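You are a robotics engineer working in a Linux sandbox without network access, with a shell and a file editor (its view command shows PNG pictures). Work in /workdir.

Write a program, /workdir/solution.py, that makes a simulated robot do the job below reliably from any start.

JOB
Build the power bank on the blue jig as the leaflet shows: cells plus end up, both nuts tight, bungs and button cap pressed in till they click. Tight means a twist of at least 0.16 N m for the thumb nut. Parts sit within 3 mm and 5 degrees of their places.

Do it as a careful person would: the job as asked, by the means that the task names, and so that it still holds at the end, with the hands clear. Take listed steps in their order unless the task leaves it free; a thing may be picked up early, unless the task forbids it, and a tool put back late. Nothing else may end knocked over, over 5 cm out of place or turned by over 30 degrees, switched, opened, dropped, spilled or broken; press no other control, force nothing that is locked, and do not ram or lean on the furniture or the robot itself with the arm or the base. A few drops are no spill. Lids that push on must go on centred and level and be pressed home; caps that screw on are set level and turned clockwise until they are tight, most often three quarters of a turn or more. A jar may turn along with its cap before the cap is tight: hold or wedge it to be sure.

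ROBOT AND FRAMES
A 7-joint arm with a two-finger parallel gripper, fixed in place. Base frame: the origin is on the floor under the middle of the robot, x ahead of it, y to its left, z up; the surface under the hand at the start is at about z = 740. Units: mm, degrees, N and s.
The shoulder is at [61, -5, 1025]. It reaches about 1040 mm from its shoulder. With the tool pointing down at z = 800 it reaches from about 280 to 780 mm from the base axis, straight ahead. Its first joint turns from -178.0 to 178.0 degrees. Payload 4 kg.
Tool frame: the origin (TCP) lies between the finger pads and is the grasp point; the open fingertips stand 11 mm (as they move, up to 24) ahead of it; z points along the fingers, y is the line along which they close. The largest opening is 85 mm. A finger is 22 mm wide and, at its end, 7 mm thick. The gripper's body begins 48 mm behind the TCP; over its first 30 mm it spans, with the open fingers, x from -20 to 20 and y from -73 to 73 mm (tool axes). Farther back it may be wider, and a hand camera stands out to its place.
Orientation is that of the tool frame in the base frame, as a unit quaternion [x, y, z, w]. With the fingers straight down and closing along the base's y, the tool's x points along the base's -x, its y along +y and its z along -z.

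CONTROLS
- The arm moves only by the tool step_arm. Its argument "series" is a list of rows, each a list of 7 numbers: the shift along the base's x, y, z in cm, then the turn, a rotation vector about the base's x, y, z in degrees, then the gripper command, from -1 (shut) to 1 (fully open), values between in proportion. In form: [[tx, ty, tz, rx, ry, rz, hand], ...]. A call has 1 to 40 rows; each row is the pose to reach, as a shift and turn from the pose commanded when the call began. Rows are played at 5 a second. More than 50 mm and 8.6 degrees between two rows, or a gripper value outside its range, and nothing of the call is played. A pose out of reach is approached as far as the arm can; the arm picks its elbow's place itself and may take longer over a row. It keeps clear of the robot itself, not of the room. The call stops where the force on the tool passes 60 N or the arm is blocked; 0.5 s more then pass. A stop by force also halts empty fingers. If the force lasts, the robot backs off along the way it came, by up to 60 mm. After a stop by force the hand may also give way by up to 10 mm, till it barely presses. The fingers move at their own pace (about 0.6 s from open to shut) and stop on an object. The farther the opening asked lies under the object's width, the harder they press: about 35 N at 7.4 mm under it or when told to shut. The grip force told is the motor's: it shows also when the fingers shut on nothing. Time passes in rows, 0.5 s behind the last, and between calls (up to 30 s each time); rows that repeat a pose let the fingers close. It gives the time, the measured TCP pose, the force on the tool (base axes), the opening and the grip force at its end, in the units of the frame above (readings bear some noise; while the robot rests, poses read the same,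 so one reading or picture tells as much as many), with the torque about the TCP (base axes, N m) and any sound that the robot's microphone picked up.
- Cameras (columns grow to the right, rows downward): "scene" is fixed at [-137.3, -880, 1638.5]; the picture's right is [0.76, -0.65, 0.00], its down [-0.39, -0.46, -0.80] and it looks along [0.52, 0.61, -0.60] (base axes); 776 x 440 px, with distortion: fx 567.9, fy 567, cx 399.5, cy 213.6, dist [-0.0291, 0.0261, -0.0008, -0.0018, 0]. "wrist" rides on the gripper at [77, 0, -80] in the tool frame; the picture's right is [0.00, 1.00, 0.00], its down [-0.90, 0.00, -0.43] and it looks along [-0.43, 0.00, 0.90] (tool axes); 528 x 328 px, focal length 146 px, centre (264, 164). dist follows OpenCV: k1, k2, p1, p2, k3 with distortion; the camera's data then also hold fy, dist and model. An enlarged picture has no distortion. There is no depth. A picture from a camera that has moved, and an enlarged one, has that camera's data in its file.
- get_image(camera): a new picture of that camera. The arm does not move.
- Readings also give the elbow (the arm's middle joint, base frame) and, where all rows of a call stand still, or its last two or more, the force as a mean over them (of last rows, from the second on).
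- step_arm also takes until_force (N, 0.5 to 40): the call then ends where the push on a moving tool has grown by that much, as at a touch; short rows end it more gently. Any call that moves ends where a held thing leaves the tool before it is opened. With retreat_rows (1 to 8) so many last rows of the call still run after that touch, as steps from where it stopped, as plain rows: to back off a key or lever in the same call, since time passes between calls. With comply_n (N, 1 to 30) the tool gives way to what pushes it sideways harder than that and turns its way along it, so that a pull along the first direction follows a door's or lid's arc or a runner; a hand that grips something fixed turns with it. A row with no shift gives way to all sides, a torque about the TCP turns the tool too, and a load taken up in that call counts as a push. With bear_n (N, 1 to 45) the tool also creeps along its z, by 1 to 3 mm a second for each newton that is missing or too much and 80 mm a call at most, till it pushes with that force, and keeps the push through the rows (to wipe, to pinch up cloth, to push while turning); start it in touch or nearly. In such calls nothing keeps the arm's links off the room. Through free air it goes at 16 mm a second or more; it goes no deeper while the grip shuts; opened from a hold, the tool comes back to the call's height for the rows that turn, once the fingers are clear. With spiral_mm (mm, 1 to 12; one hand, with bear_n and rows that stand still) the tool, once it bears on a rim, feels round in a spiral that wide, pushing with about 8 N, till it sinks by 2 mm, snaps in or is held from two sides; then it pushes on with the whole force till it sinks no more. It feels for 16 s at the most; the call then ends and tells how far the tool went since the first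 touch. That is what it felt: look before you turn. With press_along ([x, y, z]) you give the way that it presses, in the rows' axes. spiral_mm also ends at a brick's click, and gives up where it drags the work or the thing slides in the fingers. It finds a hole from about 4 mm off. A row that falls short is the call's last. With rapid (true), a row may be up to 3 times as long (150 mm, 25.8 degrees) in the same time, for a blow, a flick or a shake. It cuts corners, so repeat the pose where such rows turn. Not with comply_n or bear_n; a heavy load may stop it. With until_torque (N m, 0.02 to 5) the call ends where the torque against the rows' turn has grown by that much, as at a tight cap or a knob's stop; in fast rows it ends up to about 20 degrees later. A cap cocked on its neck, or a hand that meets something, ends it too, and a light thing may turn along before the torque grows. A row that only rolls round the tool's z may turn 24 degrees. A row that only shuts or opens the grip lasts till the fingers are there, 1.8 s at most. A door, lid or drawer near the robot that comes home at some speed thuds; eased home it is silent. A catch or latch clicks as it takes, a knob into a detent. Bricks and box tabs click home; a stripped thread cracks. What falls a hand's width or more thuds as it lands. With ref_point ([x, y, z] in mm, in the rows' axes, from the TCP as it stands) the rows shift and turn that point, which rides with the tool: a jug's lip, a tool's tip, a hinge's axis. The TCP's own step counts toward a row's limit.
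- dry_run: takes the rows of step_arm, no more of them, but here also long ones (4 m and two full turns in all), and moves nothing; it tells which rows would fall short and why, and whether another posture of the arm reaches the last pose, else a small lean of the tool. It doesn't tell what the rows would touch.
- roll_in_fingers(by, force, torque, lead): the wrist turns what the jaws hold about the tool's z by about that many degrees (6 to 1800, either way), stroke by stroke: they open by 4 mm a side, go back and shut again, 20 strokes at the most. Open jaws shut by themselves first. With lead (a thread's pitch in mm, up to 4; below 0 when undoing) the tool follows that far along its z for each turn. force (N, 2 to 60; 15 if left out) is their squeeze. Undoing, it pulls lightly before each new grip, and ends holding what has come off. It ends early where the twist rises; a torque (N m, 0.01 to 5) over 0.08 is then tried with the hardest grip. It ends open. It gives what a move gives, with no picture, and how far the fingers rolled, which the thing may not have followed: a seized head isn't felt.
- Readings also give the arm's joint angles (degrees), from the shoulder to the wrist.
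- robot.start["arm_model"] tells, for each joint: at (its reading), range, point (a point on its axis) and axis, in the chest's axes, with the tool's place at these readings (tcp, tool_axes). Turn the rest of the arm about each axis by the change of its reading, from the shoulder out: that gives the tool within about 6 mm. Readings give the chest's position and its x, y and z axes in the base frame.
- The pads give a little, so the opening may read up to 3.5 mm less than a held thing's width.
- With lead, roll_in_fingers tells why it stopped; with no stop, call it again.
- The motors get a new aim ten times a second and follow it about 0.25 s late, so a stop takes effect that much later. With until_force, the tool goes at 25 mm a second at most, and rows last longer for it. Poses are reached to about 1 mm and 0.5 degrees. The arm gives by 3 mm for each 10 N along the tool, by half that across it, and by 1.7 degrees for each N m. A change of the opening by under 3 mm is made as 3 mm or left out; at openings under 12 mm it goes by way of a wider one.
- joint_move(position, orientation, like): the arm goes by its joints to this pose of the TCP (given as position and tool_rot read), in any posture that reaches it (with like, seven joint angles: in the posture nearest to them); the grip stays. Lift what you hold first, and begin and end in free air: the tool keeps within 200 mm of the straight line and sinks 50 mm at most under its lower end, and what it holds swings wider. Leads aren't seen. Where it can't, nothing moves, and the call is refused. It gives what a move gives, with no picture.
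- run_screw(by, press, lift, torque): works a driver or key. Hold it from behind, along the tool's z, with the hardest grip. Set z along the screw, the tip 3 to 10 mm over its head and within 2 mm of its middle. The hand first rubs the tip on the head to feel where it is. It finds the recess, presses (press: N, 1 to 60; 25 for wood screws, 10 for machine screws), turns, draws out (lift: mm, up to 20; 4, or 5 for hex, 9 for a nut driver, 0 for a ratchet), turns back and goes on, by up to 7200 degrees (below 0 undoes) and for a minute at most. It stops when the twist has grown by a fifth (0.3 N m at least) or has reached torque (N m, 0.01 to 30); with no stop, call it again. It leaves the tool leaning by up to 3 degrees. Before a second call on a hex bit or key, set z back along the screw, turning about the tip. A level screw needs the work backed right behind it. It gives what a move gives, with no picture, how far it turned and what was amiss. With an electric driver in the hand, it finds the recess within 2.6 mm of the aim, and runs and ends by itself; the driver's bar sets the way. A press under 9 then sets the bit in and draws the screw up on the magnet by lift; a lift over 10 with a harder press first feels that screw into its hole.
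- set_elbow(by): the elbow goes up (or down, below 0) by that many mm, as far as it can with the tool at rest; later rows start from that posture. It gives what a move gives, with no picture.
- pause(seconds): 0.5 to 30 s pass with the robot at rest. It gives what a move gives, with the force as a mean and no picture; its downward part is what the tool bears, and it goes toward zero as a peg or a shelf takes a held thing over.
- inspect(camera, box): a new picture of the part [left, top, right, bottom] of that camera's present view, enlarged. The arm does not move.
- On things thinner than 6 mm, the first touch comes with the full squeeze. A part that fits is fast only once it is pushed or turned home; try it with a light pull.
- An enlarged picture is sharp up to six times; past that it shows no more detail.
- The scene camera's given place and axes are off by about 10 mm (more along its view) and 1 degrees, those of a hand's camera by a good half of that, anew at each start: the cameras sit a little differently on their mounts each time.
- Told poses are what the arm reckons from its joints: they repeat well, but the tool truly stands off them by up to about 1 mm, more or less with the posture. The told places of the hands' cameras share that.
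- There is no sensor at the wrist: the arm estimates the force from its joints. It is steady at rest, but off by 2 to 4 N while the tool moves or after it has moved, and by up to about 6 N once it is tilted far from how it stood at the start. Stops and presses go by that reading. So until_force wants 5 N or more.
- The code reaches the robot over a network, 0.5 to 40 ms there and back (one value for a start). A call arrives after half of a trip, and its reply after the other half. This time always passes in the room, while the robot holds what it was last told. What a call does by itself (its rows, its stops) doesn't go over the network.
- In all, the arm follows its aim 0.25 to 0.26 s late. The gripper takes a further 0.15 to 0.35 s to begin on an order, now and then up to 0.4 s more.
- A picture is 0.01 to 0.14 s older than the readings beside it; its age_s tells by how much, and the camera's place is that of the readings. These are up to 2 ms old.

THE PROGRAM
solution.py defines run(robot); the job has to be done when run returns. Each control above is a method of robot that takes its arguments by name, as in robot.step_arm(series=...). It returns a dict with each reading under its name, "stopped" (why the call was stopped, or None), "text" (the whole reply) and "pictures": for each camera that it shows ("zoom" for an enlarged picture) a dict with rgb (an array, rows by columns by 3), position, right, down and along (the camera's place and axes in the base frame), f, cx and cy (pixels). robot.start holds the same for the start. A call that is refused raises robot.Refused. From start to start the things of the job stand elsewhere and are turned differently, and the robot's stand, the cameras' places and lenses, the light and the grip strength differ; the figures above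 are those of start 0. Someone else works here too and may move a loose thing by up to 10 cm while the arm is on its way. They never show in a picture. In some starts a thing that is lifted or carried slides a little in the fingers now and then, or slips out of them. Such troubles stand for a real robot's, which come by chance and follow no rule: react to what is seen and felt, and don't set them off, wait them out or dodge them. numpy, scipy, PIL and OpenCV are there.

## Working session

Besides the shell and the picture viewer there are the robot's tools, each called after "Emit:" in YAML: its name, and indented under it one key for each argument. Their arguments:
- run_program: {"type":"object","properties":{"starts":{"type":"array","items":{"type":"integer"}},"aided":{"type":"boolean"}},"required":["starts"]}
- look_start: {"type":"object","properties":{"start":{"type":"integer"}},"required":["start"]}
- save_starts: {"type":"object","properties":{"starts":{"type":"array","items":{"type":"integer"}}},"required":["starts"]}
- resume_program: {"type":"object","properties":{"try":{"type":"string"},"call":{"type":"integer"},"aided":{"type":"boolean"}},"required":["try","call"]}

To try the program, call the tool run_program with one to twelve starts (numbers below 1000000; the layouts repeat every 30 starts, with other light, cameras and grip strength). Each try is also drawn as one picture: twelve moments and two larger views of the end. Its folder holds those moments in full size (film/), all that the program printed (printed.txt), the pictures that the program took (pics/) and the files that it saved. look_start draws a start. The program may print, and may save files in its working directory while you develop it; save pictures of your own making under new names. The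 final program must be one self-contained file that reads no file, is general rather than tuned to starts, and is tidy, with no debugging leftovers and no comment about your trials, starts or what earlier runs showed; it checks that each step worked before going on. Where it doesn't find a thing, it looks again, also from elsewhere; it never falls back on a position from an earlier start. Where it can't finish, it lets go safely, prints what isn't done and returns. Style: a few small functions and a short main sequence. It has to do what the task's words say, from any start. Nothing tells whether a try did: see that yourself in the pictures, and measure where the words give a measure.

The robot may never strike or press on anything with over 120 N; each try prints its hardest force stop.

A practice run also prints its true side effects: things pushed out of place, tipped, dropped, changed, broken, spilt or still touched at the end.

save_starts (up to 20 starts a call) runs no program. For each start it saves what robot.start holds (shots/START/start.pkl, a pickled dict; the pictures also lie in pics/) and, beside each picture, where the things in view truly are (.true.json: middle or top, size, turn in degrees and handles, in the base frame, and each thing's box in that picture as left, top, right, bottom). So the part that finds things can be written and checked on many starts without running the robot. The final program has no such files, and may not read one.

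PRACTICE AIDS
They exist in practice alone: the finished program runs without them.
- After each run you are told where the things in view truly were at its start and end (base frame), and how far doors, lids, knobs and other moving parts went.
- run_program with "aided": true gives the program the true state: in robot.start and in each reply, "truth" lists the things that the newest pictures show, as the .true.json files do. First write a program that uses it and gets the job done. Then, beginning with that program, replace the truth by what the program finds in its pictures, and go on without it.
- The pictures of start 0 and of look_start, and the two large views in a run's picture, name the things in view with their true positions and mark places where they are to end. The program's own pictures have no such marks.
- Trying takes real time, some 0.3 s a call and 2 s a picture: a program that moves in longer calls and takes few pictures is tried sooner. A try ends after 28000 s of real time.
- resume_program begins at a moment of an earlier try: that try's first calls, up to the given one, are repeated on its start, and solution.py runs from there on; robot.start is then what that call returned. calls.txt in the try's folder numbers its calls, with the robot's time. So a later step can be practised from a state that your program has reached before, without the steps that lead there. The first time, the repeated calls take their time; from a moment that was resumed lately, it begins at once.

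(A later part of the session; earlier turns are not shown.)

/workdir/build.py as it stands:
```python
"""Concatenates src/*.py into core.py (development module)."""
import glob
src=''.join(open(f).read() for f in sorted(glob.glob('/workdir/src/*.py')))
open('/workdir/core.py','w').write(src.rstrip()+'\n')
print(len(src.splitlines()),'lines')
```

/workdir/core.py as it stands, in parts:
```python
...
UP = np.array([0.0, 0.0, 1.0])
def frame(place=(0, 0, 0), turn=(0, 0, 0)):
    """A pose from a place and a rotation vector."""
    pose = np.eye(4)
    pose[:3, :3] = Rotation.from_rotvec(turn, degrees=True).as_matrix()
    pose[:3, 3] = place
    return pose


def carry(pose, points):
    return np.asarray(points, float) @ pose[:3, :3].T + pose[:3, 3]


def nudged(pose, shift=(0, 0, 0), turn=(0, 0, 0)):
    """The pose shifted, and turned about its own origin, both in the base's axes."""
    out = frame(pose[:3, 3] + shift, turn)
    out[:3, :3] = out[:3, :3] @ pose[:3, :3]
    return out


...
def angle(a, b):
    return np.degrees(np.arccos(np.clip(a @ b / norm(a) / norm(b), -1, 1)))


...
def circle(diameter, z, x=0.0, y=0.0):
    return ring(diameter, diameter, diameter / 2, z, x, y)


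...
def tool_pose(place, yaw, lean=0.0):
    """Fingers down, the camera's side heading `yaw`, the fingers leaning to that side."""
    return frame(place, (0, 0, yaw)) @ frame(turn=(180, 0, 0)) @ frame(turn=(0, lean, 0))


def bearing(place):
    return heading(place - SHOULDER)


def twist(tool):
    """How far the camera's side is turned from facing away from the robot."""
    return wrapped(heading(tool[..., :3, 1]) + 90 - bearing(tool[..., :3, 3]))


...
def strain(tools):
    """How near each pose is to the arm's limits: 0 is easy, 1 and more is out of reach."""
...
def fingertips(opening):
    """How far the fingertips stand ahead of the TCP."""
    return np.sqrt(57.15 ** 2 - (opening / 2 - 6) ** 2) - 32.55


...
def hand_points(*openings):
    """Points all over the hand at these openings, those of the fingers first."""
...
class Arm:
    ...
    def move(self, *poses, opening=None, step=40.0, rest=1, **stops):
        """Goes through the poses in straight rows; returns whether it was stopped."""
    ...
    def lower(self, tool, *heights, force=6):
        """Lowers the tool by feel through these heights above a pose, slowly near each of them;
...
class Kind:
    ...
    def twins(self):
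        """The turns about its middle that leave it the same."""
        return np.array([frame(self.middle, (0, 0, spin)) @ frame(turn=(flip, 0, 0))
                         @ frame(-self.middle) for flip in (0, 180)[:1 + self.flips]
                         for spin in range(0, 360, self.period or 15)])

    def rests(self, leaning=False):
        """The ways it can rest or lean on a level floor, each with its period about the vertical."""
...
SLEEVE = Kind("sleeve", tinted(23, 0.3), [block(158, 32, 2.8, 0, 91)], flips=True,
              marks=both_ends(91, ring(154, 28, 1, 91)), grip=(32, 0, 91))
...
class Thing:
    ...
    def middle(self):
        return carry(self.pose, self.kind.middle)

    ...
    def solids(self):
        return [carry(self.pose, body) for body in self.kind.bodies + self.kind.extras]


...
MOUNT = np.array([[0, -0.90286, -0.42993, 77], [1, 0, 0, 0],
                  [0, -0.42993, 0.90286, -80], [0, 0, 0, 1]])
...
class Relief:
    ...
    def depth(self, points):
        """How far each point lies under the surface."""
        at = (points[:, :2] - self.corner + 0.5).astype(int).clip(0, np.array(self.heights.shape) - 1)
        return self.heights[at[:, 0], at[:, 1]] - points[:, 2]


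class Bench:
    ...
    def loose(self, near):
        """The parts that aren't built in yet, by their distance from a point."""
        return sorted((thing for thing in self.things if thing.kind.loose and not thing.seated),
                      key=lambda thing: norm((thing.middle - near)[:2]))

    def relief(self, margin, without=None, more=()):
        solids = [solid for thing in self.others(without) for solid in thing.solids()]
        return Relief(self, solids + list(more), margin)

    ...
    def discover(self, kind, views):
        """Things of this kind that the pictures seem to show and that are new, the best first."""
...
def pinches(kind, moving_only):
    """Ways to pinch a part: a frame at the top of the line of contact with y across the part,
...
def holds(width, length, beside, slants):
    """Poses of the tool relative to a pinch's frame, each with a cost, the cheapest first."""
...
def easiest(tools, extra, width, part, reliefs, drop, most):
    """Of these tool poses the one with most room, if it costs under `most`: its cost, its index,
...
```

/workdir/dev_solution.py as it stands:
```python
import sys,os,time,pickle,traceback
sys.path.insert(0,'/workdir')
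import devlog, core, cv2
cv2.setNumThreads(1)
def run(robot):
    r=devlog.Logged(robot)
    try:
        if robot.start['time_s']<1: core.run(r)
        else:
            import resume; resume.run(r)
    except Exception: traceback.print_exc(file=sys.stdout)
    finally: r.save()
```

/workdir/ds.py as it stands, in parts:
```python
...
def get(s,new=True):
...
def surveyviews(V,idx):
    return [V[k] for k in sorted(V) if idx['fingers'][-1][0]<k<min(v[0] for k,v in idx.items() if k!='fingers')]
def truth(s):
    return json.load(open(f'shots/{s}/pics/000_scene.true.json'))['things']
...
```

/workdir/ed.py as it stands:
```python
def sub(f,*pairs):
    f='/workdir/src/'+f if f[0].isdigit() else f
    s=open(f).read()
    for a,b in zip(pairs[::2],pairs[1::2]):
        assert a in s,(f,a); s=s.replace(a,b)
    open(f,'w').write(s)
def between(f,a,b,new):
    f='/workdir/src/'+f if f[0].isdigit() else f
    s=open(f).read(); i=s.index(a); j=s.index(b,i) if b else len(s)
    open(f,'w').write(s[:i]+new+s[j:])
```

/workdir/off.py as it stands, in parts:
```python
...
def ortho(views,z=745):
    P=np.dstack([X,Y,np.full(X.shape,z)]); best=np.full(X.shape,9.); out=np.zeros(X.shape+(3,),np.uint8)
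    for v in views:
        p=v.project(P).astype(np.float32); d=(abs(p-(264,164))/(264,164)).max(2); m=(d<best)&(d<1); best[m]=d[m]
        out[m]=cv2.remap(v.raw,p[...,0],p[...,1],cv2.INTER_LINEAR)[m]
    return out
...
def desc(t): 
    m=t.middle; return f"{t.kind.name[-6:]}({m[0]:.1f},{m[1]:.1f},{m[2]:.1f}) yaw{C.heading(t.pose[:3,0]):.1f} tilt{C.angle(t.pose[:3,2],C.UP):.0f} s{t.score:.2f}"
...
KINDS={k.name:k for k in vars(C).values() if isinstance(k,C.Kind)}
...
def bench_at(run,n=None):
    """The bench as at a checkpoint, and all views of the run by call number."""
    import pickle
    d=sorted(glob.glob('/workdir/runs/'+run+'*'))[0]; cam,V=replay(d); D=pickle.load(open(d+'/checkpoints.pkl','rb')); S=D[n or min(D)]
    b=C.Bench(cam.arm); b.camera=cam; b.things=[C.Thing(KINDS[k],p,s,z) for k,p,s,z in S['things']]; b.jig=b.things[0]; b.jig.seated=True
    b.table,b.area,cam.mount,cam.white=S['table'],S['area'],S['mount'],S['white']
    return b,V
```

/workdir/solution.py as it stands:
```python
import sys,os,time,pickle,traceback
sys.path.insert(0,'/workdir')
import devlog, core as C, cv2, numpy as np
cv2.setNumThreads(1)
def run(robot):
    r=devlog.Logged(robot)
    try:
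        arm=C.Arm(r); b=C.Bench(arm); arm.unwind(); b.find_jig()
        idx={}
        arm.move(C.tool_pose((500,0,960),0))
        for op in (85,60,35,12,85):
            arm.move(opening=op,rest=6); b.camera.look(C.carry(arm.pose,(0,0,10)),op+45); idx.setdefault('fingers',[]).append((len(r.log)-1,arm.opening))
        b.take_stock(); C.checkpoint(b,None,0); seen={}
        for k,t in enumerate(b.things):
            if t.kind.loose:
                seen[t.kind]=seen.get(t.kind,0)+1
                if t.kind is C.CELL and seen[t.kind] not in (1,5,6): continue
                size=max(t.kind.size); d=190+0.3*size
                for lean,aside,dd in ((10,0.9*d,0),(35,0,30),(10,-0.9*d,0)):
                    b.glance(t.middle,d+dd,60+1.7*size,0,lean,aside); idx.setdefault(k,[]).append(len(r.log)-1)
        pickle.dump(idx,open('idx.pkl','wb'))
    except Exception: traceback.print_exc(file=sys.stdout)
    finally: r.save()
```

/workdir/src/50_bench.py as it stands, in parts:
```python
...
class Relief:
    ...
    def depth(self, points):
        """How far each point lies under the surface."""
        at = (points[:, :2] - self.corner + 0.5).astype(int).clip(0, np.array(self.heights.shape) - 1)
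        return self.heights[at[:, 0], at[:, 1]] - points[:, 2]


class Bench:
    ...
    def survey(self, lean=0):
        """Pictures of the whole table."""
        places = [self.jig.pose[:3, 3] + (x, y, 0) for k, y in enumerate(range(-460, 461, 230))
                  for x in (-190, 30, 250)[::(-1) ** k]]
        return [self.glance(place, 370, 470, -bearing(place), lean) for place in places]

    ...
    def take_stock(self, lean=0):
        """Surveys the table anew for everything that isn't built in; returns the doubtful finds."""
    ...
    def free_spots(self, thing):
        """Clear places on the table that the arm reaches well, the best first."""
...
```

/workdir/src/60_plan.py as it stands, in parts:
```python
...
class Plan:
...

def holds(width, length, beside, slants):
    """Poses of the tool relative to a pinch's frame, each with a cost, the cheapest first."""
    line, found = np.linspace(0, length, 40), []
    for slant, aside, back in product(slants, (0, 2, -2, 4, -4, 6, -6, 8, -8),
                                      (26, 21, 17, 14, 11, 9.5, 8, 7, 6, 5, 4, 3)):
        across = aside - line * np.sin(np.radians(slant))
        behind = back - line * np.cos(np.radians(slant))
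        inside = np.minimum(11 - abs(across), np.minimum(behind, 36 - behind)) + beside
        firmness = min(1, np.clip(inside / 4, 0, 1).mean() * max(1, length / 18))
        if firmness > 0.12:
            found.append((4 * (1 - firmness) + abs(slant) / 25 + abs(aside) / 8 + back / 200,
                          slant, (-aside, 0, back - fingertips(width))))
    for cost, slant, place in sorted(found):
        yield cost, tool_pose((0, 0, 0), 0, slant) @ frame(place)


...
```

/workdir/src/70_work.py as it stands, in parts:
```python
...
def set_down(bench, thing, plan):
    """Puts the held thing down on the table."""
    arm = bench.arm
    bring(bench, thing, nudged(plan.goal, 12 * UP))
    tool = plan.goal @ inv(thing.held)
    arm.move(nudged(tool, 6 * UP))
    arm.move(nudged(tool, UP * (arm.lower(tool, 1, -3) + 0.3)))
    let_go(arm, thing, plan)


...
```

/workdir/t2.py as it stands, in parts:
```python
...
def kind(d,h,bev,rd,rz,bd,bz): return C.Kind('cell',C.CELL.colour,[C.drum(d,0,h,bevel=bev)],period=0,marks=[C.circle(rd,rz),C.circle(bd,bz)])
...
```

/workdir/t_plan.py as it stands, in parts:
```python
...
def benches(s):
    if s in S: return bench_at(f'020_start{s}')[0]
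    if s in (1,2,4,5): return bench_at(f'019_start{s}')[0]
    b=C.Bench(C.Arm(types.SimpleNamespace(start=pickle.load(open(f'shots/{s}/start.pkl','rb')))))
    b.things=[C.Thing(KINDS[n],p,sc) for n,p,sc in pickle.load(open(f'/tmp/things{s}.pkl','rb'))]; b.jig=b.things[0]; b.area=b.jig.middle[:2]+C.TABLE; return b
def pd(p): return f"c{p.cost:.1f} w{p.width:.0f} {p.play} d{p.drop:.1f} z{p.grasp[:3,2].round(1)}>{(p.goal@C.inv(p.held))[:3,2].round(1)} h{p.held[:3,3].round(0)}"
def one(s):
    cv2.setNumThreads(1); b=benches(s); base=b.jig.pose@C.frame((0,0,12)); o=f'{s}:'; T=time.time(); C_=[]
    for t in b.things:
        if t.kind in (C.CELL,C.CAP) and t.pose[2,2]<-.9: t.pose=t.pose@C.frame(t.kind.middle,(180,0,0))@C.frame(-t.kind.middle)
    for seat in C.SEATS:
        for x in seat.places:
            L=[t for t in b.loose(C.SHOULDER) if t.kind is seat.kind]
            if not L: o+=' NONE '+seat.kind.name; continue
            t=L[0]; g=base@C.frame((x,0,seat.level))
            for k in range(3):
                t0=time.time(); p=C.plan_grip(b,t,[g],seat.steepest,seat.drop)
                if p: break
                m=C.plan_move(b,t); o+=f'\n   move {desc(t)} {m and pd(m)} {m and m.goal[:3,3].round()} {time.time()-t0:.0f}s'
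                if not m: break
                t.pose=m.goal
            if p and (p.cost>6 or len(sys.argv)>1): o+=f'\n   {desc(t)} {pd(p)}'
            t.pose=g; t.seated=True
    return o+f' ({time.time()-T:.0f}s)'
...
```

View /tmp/m.png

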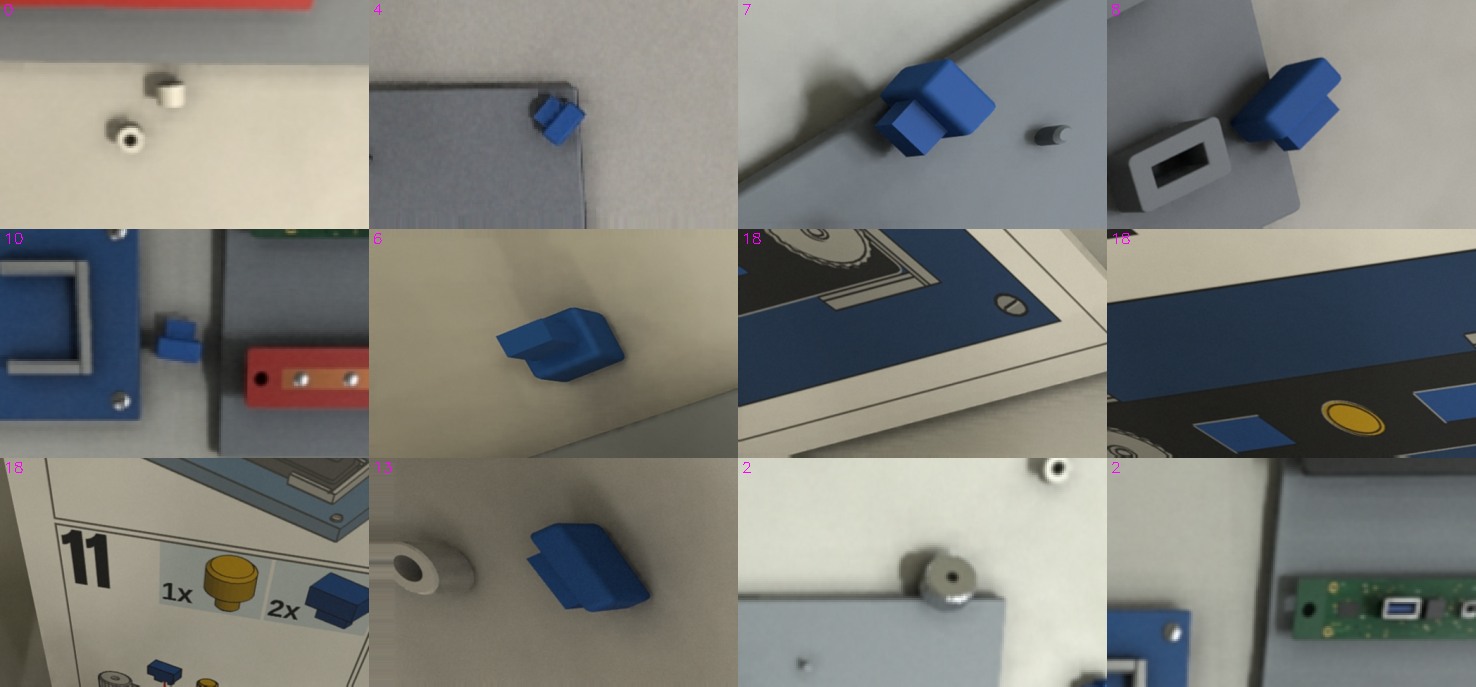

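```bash
cd /workdir && cat > t1.py <<'E'
from t_plan import *
for s,p in ((4,(681.5,-376.6,755)),(7,(616.1,-205,752)),(8,(513.4,-232.4,753))):
    b=benches(s); t=b.loose(np.array(p))[0]; print(s,desc(t),t.pose[:3,:3].round(2).tolist(),b.table,[desc(o) for o in b.loose(np.array(p))[1:3]],[desc(o) for o in b.things if o.kind is C.TRAY])
    r=b.relief(1,t); g=np.array([t.middle+(x,y,0) for x in range(30,-31,-10) for y in range(30,-31,-10)]); print((r.depth(g)+g[:,2]-b.table).reshape(7,7).round())
E
python t1.py
```

```text
4 bung(681.5,-376.6,755.1) yaw-42.4 tilt90 s0.65 [[0.74, -0.0, -0.67], [-0.67, 0.0, -0.74], [0.0, 1.0, -0.0]] 739.7160138172959 ['lid(653.6,-169.6,760.5) yaw89.9 tilt0 s0.54', 'mb nut(752.8,-177.0,747.0) yaw-3.5 tilt0 s0.66'] ['tray(591.0,-234.5,743.1) yaw-90.0 tilt0 s0.54']
[[-0. -0. -0. -0. -0. -0. -0.]
 [-0. -0. -0. -0. -0. -0. -0.]
 [ 9.  9.  9.  9. -0. -0. -0.]
 [ 9.  9.  9.  9. -0. -0. -0.]
 [ 9.  9.  9.  9. -0. -0. -0.]
 [ 9.  9.  9.  9. -0. -0. -0.]
 [ 9.  9.  9.  9. -0. -0. -0.]]
7 bung(616.1,-205.0,752.8) yaw33.9 tilt90 s0.50 [[0.83, 0.0, 0.56], [0.56, 0.0, -0.83], [-0.0, 1.0, 0.0]] 738.9158777025107 ['mb nut(690.2,-186.2,745.3) yaw2.0 tilt0 s0.66', 'bung(605.2,-281.9,753.2) yaw45.9 tilt90 s0.55'] ['tray(512.4,-195.7,743.9) yaw-76.8 tilt0 s0.54']
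[[ 0.  0.  0.  0.  0.  0.  0.]
 [ 0.  0.  0.  0.  0.  0.  0.]
 [ 0.  0.  0.  0.  0. 10. 10.]
 [ 0. 10. 10. 10. 10. 10. 10.]
 [10. 10. 10. 10. 10. 10. 10.]
 [10. 10. 10. 10. 10. 10. 10.]
 [25. 25. 25. 10. 10. 10. 10.]]
8 bung(513.4,-232.4,753.9) yaw114.6 tilt90 s0.56 [[-0.42, 0.0, 0.91], [0.91, 0.0, 0.42], [-0.0, 1.0, -0.0]] 739.5158566738606 ['spacer(390.6,-200.8,744.1) yaw0.8 tilt0 s0.53', 'ct bar(522.1,-19.7,760.8) yaw90.2 tilt0 s0.60'] ['tray(589.9,-84.8,743.3) yaw-90.2 tilt0 s0.49']
[[ 9.  9.  9.  9.  0.  0.  0.]
 [ 9.  9.  9.  9.  0.  0.  0.]
 [17. 17.  9.  9.  0.  0.  0.]
 [17. 17.  9.  9.  0.  0.  0.]
 [ 9.  9.  9.  9.  0.  0.  0.]
 [ 9.  9.  9.  9.  0.  0.  0.]
 [ 0.  0.  0.  0.  0.  0.  0.]]
```

```bash
cd /workdir && cat > t1.py <<'E'
from t_plan import *
for s,p in ((4,(681.5,-376.6,755)),(8,(513.4,-232.4,753))):
    b=benches(s); t=b.loose(np.array(p))[0]; kind=t.kind
    pinch,width,length,beside,fee=C.pinches(kind,True)[1]
    own=[C.carry(t.pose, body * (1 - 5 / np.r_[kind.size[:2], np.inf])) for body in kind.bodies]
    here=b.relief(1,t,own),b.relief(6,t)
    for cost,hold in list(C.holds(width,length,beside,[90,-90])):
        g=t.pose@kind.twins()@pinch@hold
        k=g[:,2,2].argmin(); P=C.carry(g[k],C.hand_points(width,width+11)); d=here[0].depth(P)
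        if d.max()<0: print(s,round(cost,2),g[k][:3,2].round(1),d.max().round(1),C.strain(g[k]),C.twist(g[k]),C.easiest(g,0,width,C.inv(pinch@hold)[:3,3],here,0,30)); break
E
python t1.py
```

```text
4 3.62 [ 0. -0. -1.] -3.7 1.4267542753659257 79.40849480654236 None
```

```bash
cd /workdir && python - <<'E'
import sys; sys.path.insert(0,'/workdir')
from ed import *
between('60_plan.py','def holds',None,'''def holds(width, length, beside, slant):
    """Shifts of the slanted tool from a pinch's frame, each with a cost, the cheapest first."""
    line, found = np.linspace(0, length, 40), []
    for aside, back in product((0, 2, -2, 4, -4, 6, -6, 8, -8), (26, 21, 17, 14, 11, 9.5, 8, 7, 6, 5, 4, 3)):
        across = aside - line * np.sin(np.radians(slant))
        behind = back - line * np.cos(np.radians(slant))
        inside = np.minimum(11 - abs(across), np.minimum(behind, 36 - behind)) + beside
        firmness = min(1, np.clip(inside / 4, 0, 1).mean() * max(1, length / 18))
        if firmness > 0.12:
            found.append((4 * (1 - firmness) + abs(aside) / 8 + back / 200,
                          (-aside, 0, back - fingertips(width))))
    return sorted(found)


def awkward(tools):
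    """What it costs to point the fingers as these poses do."""
    lean, roll = np.degrees(np.arccos(np.clip(-tools[:, 2, 2], -1, 1))), abs(tools[:, 2, 1])
    return np.where((lean > 62) | (roll > 0.6), np.inf, (lean / 42) ** 2 + 3 * roll)


def easiest(tools, extra, width, part, reliefs, drop, most):
    """Of these tool poses the one with most room, if it costs under `most`: its cost, its index,
    the fingers' play, and how far it has to stay up. The camera should see the point `part`."""
    load, sight = strain(tools), np.linspace([*MOUNT[:3, 3], 1], [*part, 1], 30)[:-6]
    hidden = reliefs[1].depth(np.einsum("kij,nj->kni", tools, sight)) > 0
    costs = (extra + awkward(tools) + np.where(load < 1, 2 * load, np.inf) + abs(twist(tools)) / 400
             + 3 * hidden.mean(1))
    best = None
    for k, play in product(np.argsort(costs)[:24], (11, 6)):
        cost = costs[k] + (11 - play) / 5
        if cost < most:
            points = hand_points(width, width + play)
            if reliefs[0].depth(carry(tools[k], points[:900:3])).max() > drop:
                continue
            points = carry(tools[k], points)
            rise = max(0, reliefs[0].depth(points).max() + 0.7)
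            cost += rise / 6 + np.mean(reliefs[1].depth(points + rise * UP) > 0) * 12
            if rise <= drop and cost < most:
                most, best = cost, (cost, k, play, rise)
    return best


def plan_grip(bench, thing, goals, steepest, drop, moving_only=False):
    """The best way to take a thing so that it can be let go at one of the goals, or None."""
    kind, twins = thing.kind, thing.kind.twins()
    slim = np.maximum(1 - 5 / np.array(kind.size), 0.1)
    own = [carry(thing.pose, kind.middle + slim * (body - kind.middle)) for body in kind.bodies]
    own += thing.solids()[len(kind.bodies):] * (not moving_only)
    there = bench.relief(1, thing), bench.relief(6, thing)
    here = bench.relief(1, thing, own), there[1]
    ends = np.array([goal @ twin for goal in goals for twin in twins])
    slants = [slant for slant in (*range(-90, 91, 10), -45, 45) if abs(slant) <= steepest]
    rolls = (0, 9, -9, 17, -17, 25, -25) if kind is SLEEVE and moving_only else (0,)
    ways, best = [], Plan(30, *[None] * 6)
    for (pinch, width, length, beside, fee), slant in product(pinches(kind, moving_only), slants):
        starts = np.array([thing.pose @ twin @ pinch @ frame(-6 * UP, (roll, 0, 0))
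                           @ frame(6 * UP) @ inv(pinch) for roll in rolls for twin in twins])
        tool, fee = pinch @ tool_pose((0, 0, 0), 0, slant), fee + abs(slant) / 25 * (not moving_only)
        least = awkward(starts @ tool).min() + awkward(ends @ tool).min()
        ways += [(least + fee + cost, fee + cost, width, starts, tool @ frame(shift))
                 for cost, shift in holds(width, length, beside, slant) * bool(least < 30)]
    for least, cost, width, starts, tool in sorted(ways, key=lambda way: way[0]):
        if least > best.cost - 0.2:
            break
        grasps, fees = starts @ tool, np.repeat(np.abs(rolls) / 5, len(twins))
        for miss in bench.misses:
            fees = fees + 2 * (abs(grasps - miss) < (0.3, 0.3, 0.3, 20)).all((1, 2))
        part, most = inv(tool)[:3, 3], best.cost - cost
        take = easiest(grasps, fees, width, part, here, 0, most)
        leave = take and easiest(ends @ tool, 0, width, part, there, drop, most - take[0])
        if leave:
            best = Plan(cost + take[0] + leave[0], width, (take[2], leave[2]),
                        grasps[take[1]], inv(tool), ends[leave[1]], leave[3])
    return best if best.width else None


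def plan_move(bench, thing):
    """A plan to move a thing to a clear spot: upright, or else lying so that it can be set up."""
    kind = thing.kind
    spots = [frame(spot, UP * bearing(spot)) for spot in bench.free_spots(thing)]
    upright = [spot @ frame(turn=UP * yaw) for spot in spots for yaw in range(0, kind.period or 1, 30)]
    plan = plan_grip(bench, thing, upright, 90, 0.5, True)
    if plan or kind.size[0] > 100:
        return plan
    lying = [spot @ frame(turn=UP * yaw) @ list(kind.rests())[1][0] for spot in spots for yaw in (0, 180)]
    lying = [goal for goal in lying if plan_grip(bench, Thing(kind, goal), upright, 90, 0.5, True)]
    return plan_grip(bench, thing, lying, 90, 5, True) if lying else None


''')
sub('50_bench.py','''        at = (points[:, :2] - self.corner + 0.5).astype(int).clip(0, np.array(self.heights.shape) - 1)
        return self.heights[at[:, 0], at[:, 1]] - points[:, 2]''','''        at = (points[..., :2] - self.corner + 0.5).astype(int).clip(0, np.array(self.heights.shape) - 1)
        return self.heights[at[..., 0], at[..., 1]] - points[..., 2]''')
sub('70_work.py','''    arm.move(nudged(tool, 6 * UP))
    arm.move(nudged(tool, UP * (arm.lower(tool, 1, -3) + 0.3)))''','''    arm.move(nudged(tool, UP * (6 + plan.drop)))
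    arm.move(nudged(tool, UP * (arm.lower(tool, plan.drop + 1, -3) + 0.3)))''')
E
python build.py; cat > t_disc.py <<'E'
"""Stock-taking on the dataset with the current code; result cached in /tmp/stock<s>.pkl"""
from ds import *
import time
C.say=lambda *a:None
NAMES={'cradle':'cell cradle','cell':'round cell','pillar':'brass pillar','contact bar':'contact bar','spacer':'nylon spacer','board':'booster board','sleeve':'case sleeve','lid':'port lid','thumb nut':'thumb nut'}
def one(s):
    cv2.setNumThreads(1); t0=time.time(); b,V,idx=get(s); vs=surveyviews(V,idx); b.survey=lambda lean=0:vs; b.jig.seated=True; T=truth(s)
    D=b.take_stock(); o=f'{s}:'
    for k in (C.LEAFLET,C.TRAY,C.RACK,C.SLEEVE,C.BAR,C.BOARD,C.CRADLE,C.LID,C.CELL,C.PILLAR,C.BUNG,C.CAP,C.NUT,C.SPACER):
        f=[t for t in b.things if t.kind is k]; d=[t.score for t in D if t.kind is k]
        o+=f" {k.name.split()[-1][:4]} {f[-1].score*100 if f else 0:.0f}/{max(d+[0])*100:.0f}"
        if len(f)<k.count: o+='MISSING'
        for t in T:
            if t['name']==NAMES.get(k.name):
                d=min([norm((g.middle-t['centre'])[:2]) for g in f]+[999])
                if d>3: o+=f'[ERR{d:.0f}]'
    pickle.dump([(t.kind.name,t.pose,t.score) for t in b.things],open(f'/tmp/stock{s}.pkl','wb'))
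    return o+f' {time.time()-t0:.0f}s'
if __name__=='__main__':
    from multiprocessing import Pool
    for o in Pool(2).imap(one,[int(a) for a in sys.argv[1:]] or S): print(o,flush=True)
E
timeout 570 python t_disc.py
```

```text
1349 lines
3: leaf 52/27 tray 55/19 rack 59/16 slee 65/24 bar 71/26 boar 61/25 crad 74/36 lid 58/20 cell 57/0 pill 74/25 bung 61/0 cap 60/0 nut 57/43 spac 61/28 41s
6: leaf 54/25 tray 48/17 rack 52/18 slee 60/23 bar 77/25 boar 71/24 crad 76/27 lid 52/13 cell 61/0 pill 76/24 bung 73/0 cap 58/0 nut 65/48 spac 57/34 35s
7: leaf 60/26 tray 61/14 rack 56/18 slee 72/32 bar 68/22 boar 60/21 crad 79/32 lid 59/18 cell 58/0 pill 70/21 bung 65/0 cap 58/0 nut 63/37 spac 57/28 41s
8: leaf 41/24 tray 51/25 rack 54/22 slee 63/32 bar 66/0 boar 56/21 crad 62/29 lid 59/12 cell 52/0MISSING[ERR69] pill 56/20 bung 57/0 cap 49/0 nut 57/52 spac 60/29 36s
9: leaf 56/24 tray 50/13 rack 43/16 slee 55/21 bar 61/23 boar 58/23 crad 62/26 lid 52/23 cell 49/0 pill 62/19 bung 58/0 cap 53/0 nut 52/34 spac 51/24 40s
11: leaf 40/22 tray 49/18 rack 55/16 slee 56/24 bar 66/25 boar 60/23 crad 76/32 lid 56/12 cell 55/0 pill 63/15 bung 61/0 cap 57/0 nut 61/36 spac 58/32 37s
13: leaf 59/23 tray 49/19 rack 52/15 slee 68/34 bar 79/31 boar 67/23 crad 80/32 lid 54/13 cell 59/0 pill 76/19 bung 62/0 cap 51/0 nut 38/35 spac 62/25 41s
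14: leaf 57/26 tray 45/14 rack 59/19 slee 54/20 bar 65/22 boar 58/22 crad 60/17 lid 53/20 cell 49/0 pill 63/37 bung 58/0 cap 55/0 nut 61/35 spac 57/21 42s
16: leaf 49/22 tray 50/17 rack 58/18 slee 64/23 bar 72/27 boar 59/22 crad 73/32 lid 57/14 cell 59/0 pill 73/22 bung 67/0 cap 58/0 nut 66/39 spac 64/31 43s
18: leaf 43/19 tray 54/25 rack 59/20 slee 72/34 bar 57/20 boar 64/21 crad 80/36 lid 69/23 cell 54/0 pill 70/25 bung 70/0 cap 56/0 nut 60/45 spac 70/30 40s
```

```bash
cd /workdir && rm -f /tmp/m.png && cat > t1.py <<'E'
from ds import *
C.say=lambda *a:None
ims=[]
for s in (8,13):
    b,V,idx=get(s); vs=surveyviews(V,idx); L=[C.Thing(KINDS[n],p,sc) for n,p,sc in pickle.load(open(f'/tmp/stock{s}.pkl','rb'))]
    im=ortho(vs)
    for t in L:
        if t.kind in (C.CELL,C.NUT): cv2.circle(im,(int(780-t.middle[1]),int(1000-t.middle[0])),20,(255,0,0),1)
    ims.append(im[20:780,30:1380])
    b.things=[t for t in L if t.kind not in (C.NUT,C.SPACER)]; print([desc(t) for t in b.discover(C.NUT,vs)[:4]])
    print([(t['name'][-4:],t['centre']) for t in truth(s) if t['name'] in('round cell','thumb nut')])
cv2.imwrite('/tmp/m.png',cv2.resize(np.vstack(ims),None,fx=.85,fy=.85,interpolation=cv2.INTER_AREA)[...,::-1])
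E
python t1.py
```

```text
['mb nut(771.0,-88.0,746.0) yaw3.3 tilt0 s0.59', 'mb nut(624.5,254.9,745.0) yaw-1.5 tilt0 s0.57', 'mb nut(386.1,439.4,745.4) yaw-2.2 tilt0 s0.52', 'mb nut(522.9,-196.7,765.9) yaw81.3 tilt90 s0.33']
[('cell', [383.0, 439.0, 772.0]), ('cell', [316.0, 422.0, 772.0]), ('cell', [511.0, 430.0, 780.0]), ('cell', [430.0, 597.0, 772.0]), ('cell', [596.0, 479.0, 772.0]), ('cell', [682.0, 304.0, 772.0]), (' nut', [625.0, 255.0, 746.0])]
['mb nut(785.5,-118.7,746.2) yaw2.4 tilt0 s0.63', 'mb nut(743.3,-20.9,758.2) yaw42.2 tilt90 s0.38', 'mb nut(700.5,-13.2,767.1) yaw88.4 tilt90 s0.35', 'mb nut(406.8,30.7,744.0) yaw4.3 tilt0 s0.34']
[('cell', [451.0, 521.0, 772.0]), ('cell', [383.0, 304.0, 772.0]), ('cell', [380.0, 254.0, 772.0]), ('cell', [668.0, 596.0, 772.0]), ('cell', [561.0, 430.0, 780.0]), ('cell', [638.0, 295.0, 772.0]), (' nut', [786.0, -118.0, 746.0])]
```

View /tmp/m.png

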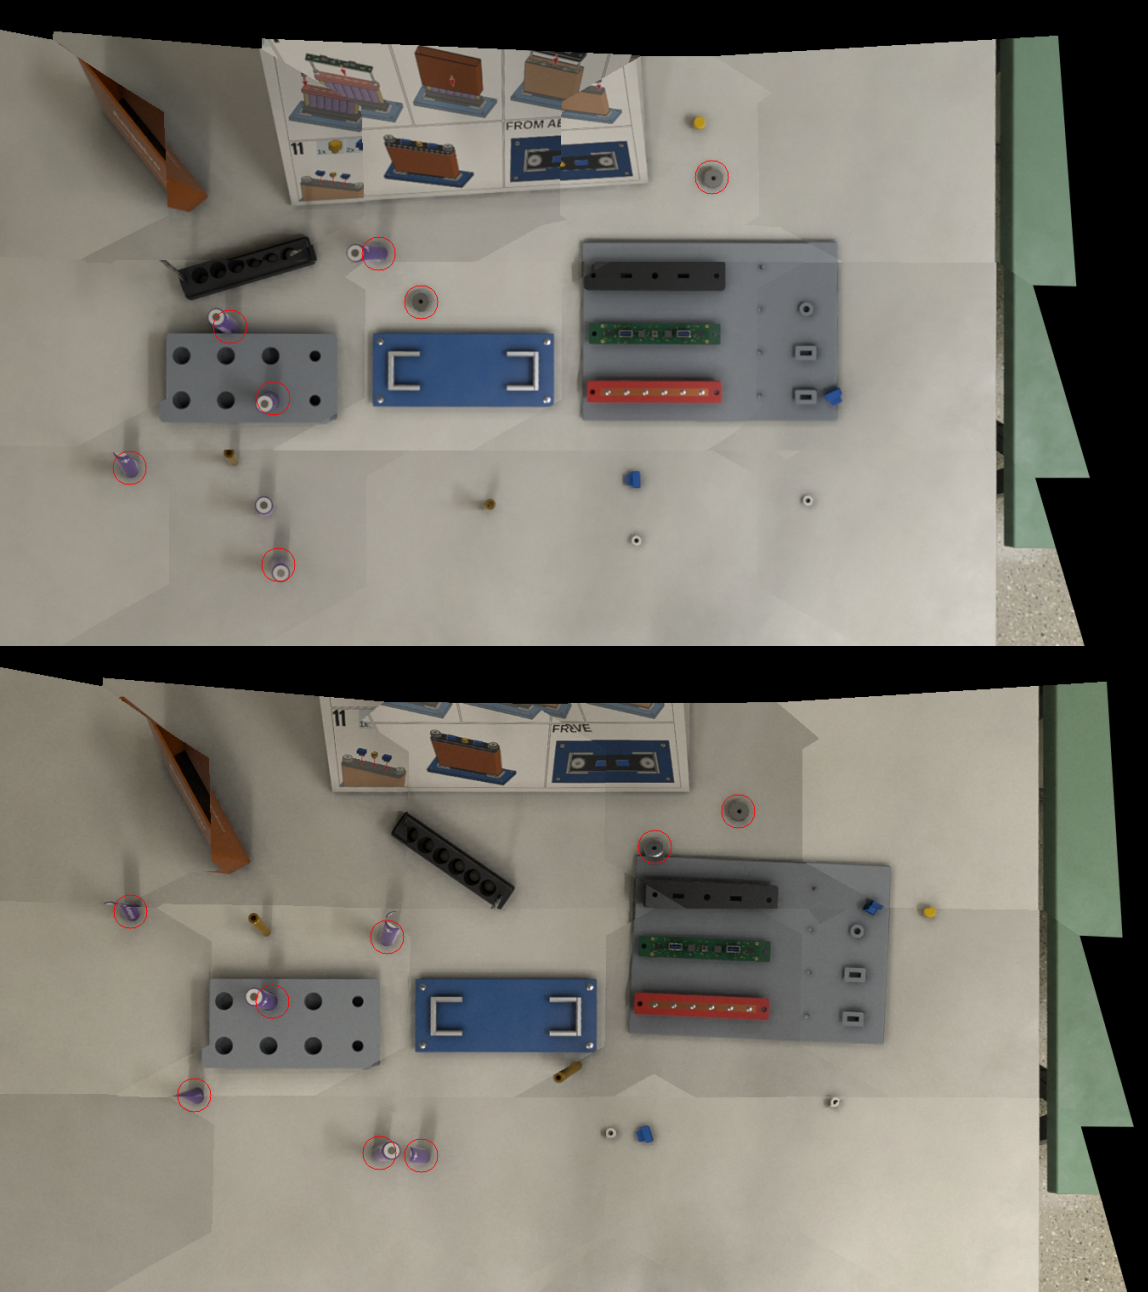

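```bash
cd /workdir && python - <<'E'
import sys; sys.path.insert(0,'/workdir')
from ed import *
sub('50_bench.py',"370, 470, -bearing","370, 545, -bearing")
sub('t_plan.py',"    if s in S: return bench_at(f'020_start{s}')[0]\n","    if s in S:\n        b=bench_at(f'020_start{s}')[0]; b.things=[C.Thing(KINDS[n],p,sc) for n,p,sc in pickle.load(open(f'/tmp/stock{s}.pkl','rb'))]; return b\n",
"{desc(t)} {m and pd(m)} {m and m.goal[:3,3].round()} {time","{t.kind.name[-5:]}{t.middle[:2].round()} t{C.angle(t.pose[:3,2],C.UP):.0f} {m and pd(m)} {time",
"o+=f'\\n   move ","o+='' if m and m.cost<(6.5 if t.kind is C.BUNG else 5) and k<2 else f'\\n   move{k} ")
E
python build.py; timeout 570 python t_plan.py
```

```text
1349 lines
0:
   move0 pacer[ 470. -244.] t90 None 7s
   sleeve(755.2,313.0,785.3) yaw89.7 tilt0 s0.65 c6.7 w32 (11, 11) d0.0 z[ 0.   0.6 -0.8]>[ 0.   0.6 -0.8] h[-56.  -0.  76.] (18s)
1: (15s)
2:
   pillar(773.8,509.2,763.5) yaw15.9 tilt0 s0.72 c9.6 w12 (11, 11) d0.0 z[ 0.4  0.3 -0.9]>[-0.  -0.5 -0.9] h[-15.  -0.  55.]
   spacer(701.0,-300.3,753.5) yaw-1.0 tilt90 s0.28 c8.7 w12 (11, 11) d0.0 z[-0.  -0.9 -0.5]>[ 0.   0.5 -0.9] h[-3. -0. 28.]
   move0 b nut[596. -47.] t90 c7.7 w22 (11, 11) d0.1 z[ 0.8 -0.  -0.6]>[-0.1 -0.6 -0.8] h[ 6. -0. 30.] 1s (12s)
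3:
   sleeve(700.9,478.9,785.8) yaw7.5 tilt0 s0.65 c6.8 w32 (11, 11) d0.0 z[ 0.5  0.1 -0.9]>[-0.   0.5 -0.9] h[-48.  -0. 100.] (5s)
4: (9s)
5: (10s)
6:
   pillar(804.1,463.4,763.3) yaw7.4 tilt0 s0.82 c9.6 w12 (11, 11) d0.0 z[ 0.4  0.3 -0.9]>[-0.  -0.5 -0.9] h[-15.  -0.  55.] (10s)
7:
   spacer(363.7,-83.4,745.7) yaw105.5 tilt90 s0.57 c9.6 w12 (11, 11) d4.2 z[-0.7 -0.2 -0.7]>[ 0.   0.7 -0.7] h[ 2. -0. 26.] (17s)
8:
   cradle(665.3,458.8,751.1) yaw106.8 tilt0 s0.62 c8.9 w26 (11, 11) d0.0 z[-0.2  0.7 -0.7]>[ 0.   0.7 -0.7] h[-13.  -0.  65.] NONE cell
   sleeve(802.0,568.9,783.6) yaw38.8 tilt0 s0.63 c7.4 w32 (11, 11) d0.0 z[ 0.5  0.4 -0.7]>[ 0.   0.7 -0.7] h[-62.  -0.  74.] (12s)
9: (6s)
10:
   move0 bung[ 480. -197.] t90 c8.0 w12 (6, 11) d0.0 z[ 0.4 -0.5 -0.8]>[ 0.1 -0.8 -0.6] h[10. -0. 32.] 1s (13s)
11:
   move0 leeve[696. 534.] t0 c9.4 w32 (11, 11) d0.0 z[ 0.   0.8 -0.6]>[ 0.   0.8 -0.6] h[-74.  -0.  77.] 3s (19s)
12: (10s)
13:
   move1 b nut[285. 390.] t90 c6.1 w22 (11, 11) d0.0 z[ 0.6 -0.3 -0.8]>[-0.2  0.7 -0.6] h[-9. -0. 28.] 2s (18s)
14:
   move0 leeve[755. 410.] t0 c10.3 w32 (11, 11) d0.0 z[ 0.4  0.2 -0.9]>[ 0. -0. -1.] h[  0.  -0. 111.] 2s (7s)
16:
   sleeve(719.2,400.2,783.9) yaw96.0 tilt0 s0.64 c7.0 w32 (11, 11) d0.0 z[-0.1  0.6 -0.8]>[ 0.   0.6 -0.8] h[-56.  -0.  76.] (6s)
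17: (15s)
18: (15s)
```

```bash
cd /workdir && python - <<'E'
import sys; sys.path.insert(0,'/workdir')
from ed import *
sub('60_plan.py','''    lying = [goal for goal in lying if plan_grip(bench, Thing(kind, goal), upright, 90, 0.5, True)]
    return plan_grip(bench, thing, lying, 90, 5, True) if lying else None
''','''    handy = [goal for goal in lying if plan_grip(bench, Thing(kind, goal), upright, 90, 0.5, True)]
    return plan_grip(bench, thing, handy or lying, 90, 5, True)
''')
E
python build.py; cp dev_solution.py solution.py; python -m pyflakes core.py 2>/dev/null | head
```

```text
1349 lines
```

Emit:
run_program:
  starts: [3,6]

```text
start 3: the program ran to its end; ended at 2794 s after 1513 calls; force stops 0; side effects: none; picture: runs/021_start3/film.png
truly, at the start (base frame, mm): cell cradle middle [667.0, 333.0, 800.0], turned -91.0 degrees; round cell middle [316.0, 323.0, 772.0], turned 70.0 degrees; round cell middle [469.0, 432.0, 772.0], turned -148.0 degrees; round cell middle [412.0, 244.0, 772.0], turned -54.0 degrees; round cell middle [427.0, 397.0, 772.0], turned -92.0 degrees; round cell middle [569.0, 360.0, 780.0], turned 116.0 degrees; round cell middle [638.0, 182.0, 772.0], turned -113.0 degrees; brass pillar middle [421.0, 44.0, 763.0], turned 81.0 degrees; nylon spacer middle [420.0, -304.0, 744.0], turned -118.0 degrees; brass pillar middle [437.0, 158.0, 763.0], turned 63.0 degrees; nylon spacer middle [434.0, -343.0, 744.0], turned -89.0 degrees; contact bar middle [523.0, -120.0, 760.0], turned -90.0 degrees; booster board middle [588.0, -120.0, 762.0], turned -90.0 degrees; case sleeve middle [700.0, 479.0, 785.0], turned 8.0 degrees; port lid middle [653.0, -120.0, 760.0], turned -90.0 degrees; thumb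 nut middle [616.0, -362.0, 746.0], turned -1.0 degrees
truly, at the end (base frame, mm): cell cradle middle [546.0, 105.0, 812.0], turned 90.0 degrees; case sleeve middle [546.0, 106.0, 807.0], turned 90.0 degrees; port lid middle [547.0, 105.0, 857.0], turned 90.0 degrees; thumb nut middle [547.0, 36.0, 867.0], turned 34.0 degrees; thumb nut middle [546.0, 174.0, 867.0], turned 109.0 degrees; dust bung middle [668.0, -287.0, 754.0], turned -126.0 degrees; dust bung middle [327.0, 362.0, 748.0], turned -45.0 degrees; button cap middle [547.0, 105.0, 862.0], turned 119.0 degrees; cell stand middle [547.0, 332.0, 751.0], turned -84.0 degrees
thumb nut: the thumb nut has moved; trying again
button cap: the part did not click; trying again
button cap: the part did not click; trying again
bung: the part did not go in; trying again
bung: the part did not go in; trying again
bung: the part did not go in; trying again
bung: the part did not go in; trying again
bung: the part did not go in; trying again
bung: the part did not go in; trying again
bung: the part did not go in; trying again
bung: the part did not go in; trying again
bung: the part did not go in; trying again
bung: the part did not go in; trying again
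bung: the part did not go in; trying again
Not done: a bung could not be built in
real time 4839 calls 1514 pics 233

start 6: the program ran to its end; ended at 3126 s after 1899 calls; force stops 0; side effects: none; picture: runs/021_start6/film.png
truly, at the start (base frame, mm): cell cradle middle [684.0, 199.0, 800.0], turned -174.0 degrees; round cell middle [378.0, 441.0, 772.0], turned 87.0 degrees; round cell middle [353.0, 252.0, 772.0], turned 41.0 degrees; round cell middle [421.0, 330.0, 772.0], turned -102.0 degrees; round cell middle [699.0, 530.0, 772.0], turned -56.0 degrees; round cell middle [465.0, 322.0, 772.0], turned 89.0 degrees; round cell middle [682.0, 109.0, 772.0], turned 180.0 degrees; brass pillar middle [422.0, 166.0, 763.0], turned -92.0 degrees; nylon spacer middle [482.0, -147.0, 744.0], turned 51.0 degrees; brass pillar middle [805.0, 463.0, 763.0], turned -44.0 degrees; contact bar middle [557.0, -146.0, 760.0], turned -94.0 degrees; booster board middle [622.0, -150.0, 762.0], turned -94.0 degrees; case sleeve middle [640.0, 376.0, 785.0], turned -109.0 degrees; port lid middle [687.0, -154.0, 760.0], turned -94.0 degrees; thumb nut middle [412.0, -89.0, 746.0], turned -111.0 degrees; thumb nut middle [624.0, 19.0, 746.0], turned -20.0 degrees
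truly, at the end (base frame, mm): cell cradle middle [546.0, 105.0, 812.0], turned -90.0 degrees; case sleeve middle [546.0, 105.0, 807.0], turned -90.0 degrees; port lid middle [547.0, 106.0, 857.0], turned 90.0 degrees; thumb nut middle [546.0, 36.0, 867.0], turned -133.0 degrees; thumb nut middle [546.0, 174.0, 867.0], turned -31.0 degrees; dust bung middle [745.0, -255.0, 748.0], turned 88.0 degrees; dust bung middle [371.0, -326.0, 748.0], turned 35.0 degrees; button cap middle [547.0, 106.0, 862.0], turned -134.0 degrees; kit board middle [621.0, -215.0, 749.0], turned -94.0 degrees
contact bar: the part did not go in; trying again
spacer: the spacer has moved; trying again
button cap: the fingers met something by the button cap; trying again
button cap: the fingers met something by the button cap; trying again
button cap: the fingers met something by the button cap; trying again
button cap: the fingers met something by the button cap; trying again
button cap: the fingers met something by the button cap; trying again
button cap: the fingers met something by the button cap; trying again
button cap: the fingers met something by the button cap; trying again
button cap: the fingers met something by the button cap; trying again
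button cap: the fingers met something by the button cap; trying again
button cap: the part did not click; trying again
bung: the part did not go in; trying again
bung: the part did not go in; trying again
bung: the part did not go in; trying again
bung: the part did not go in; trying again
bung: the part did not go in; trying again
bung: the part did not go in; trying again
bung: the part did not go in; trying again
bung: the part did not go in; trying again
bung: the part did not go in; trying again
bung: the part did not go in; trying again
bung: the part did not go in; trying again
Not done: a bung could not be built in
real time 5210 calls 1900 pics 306
```

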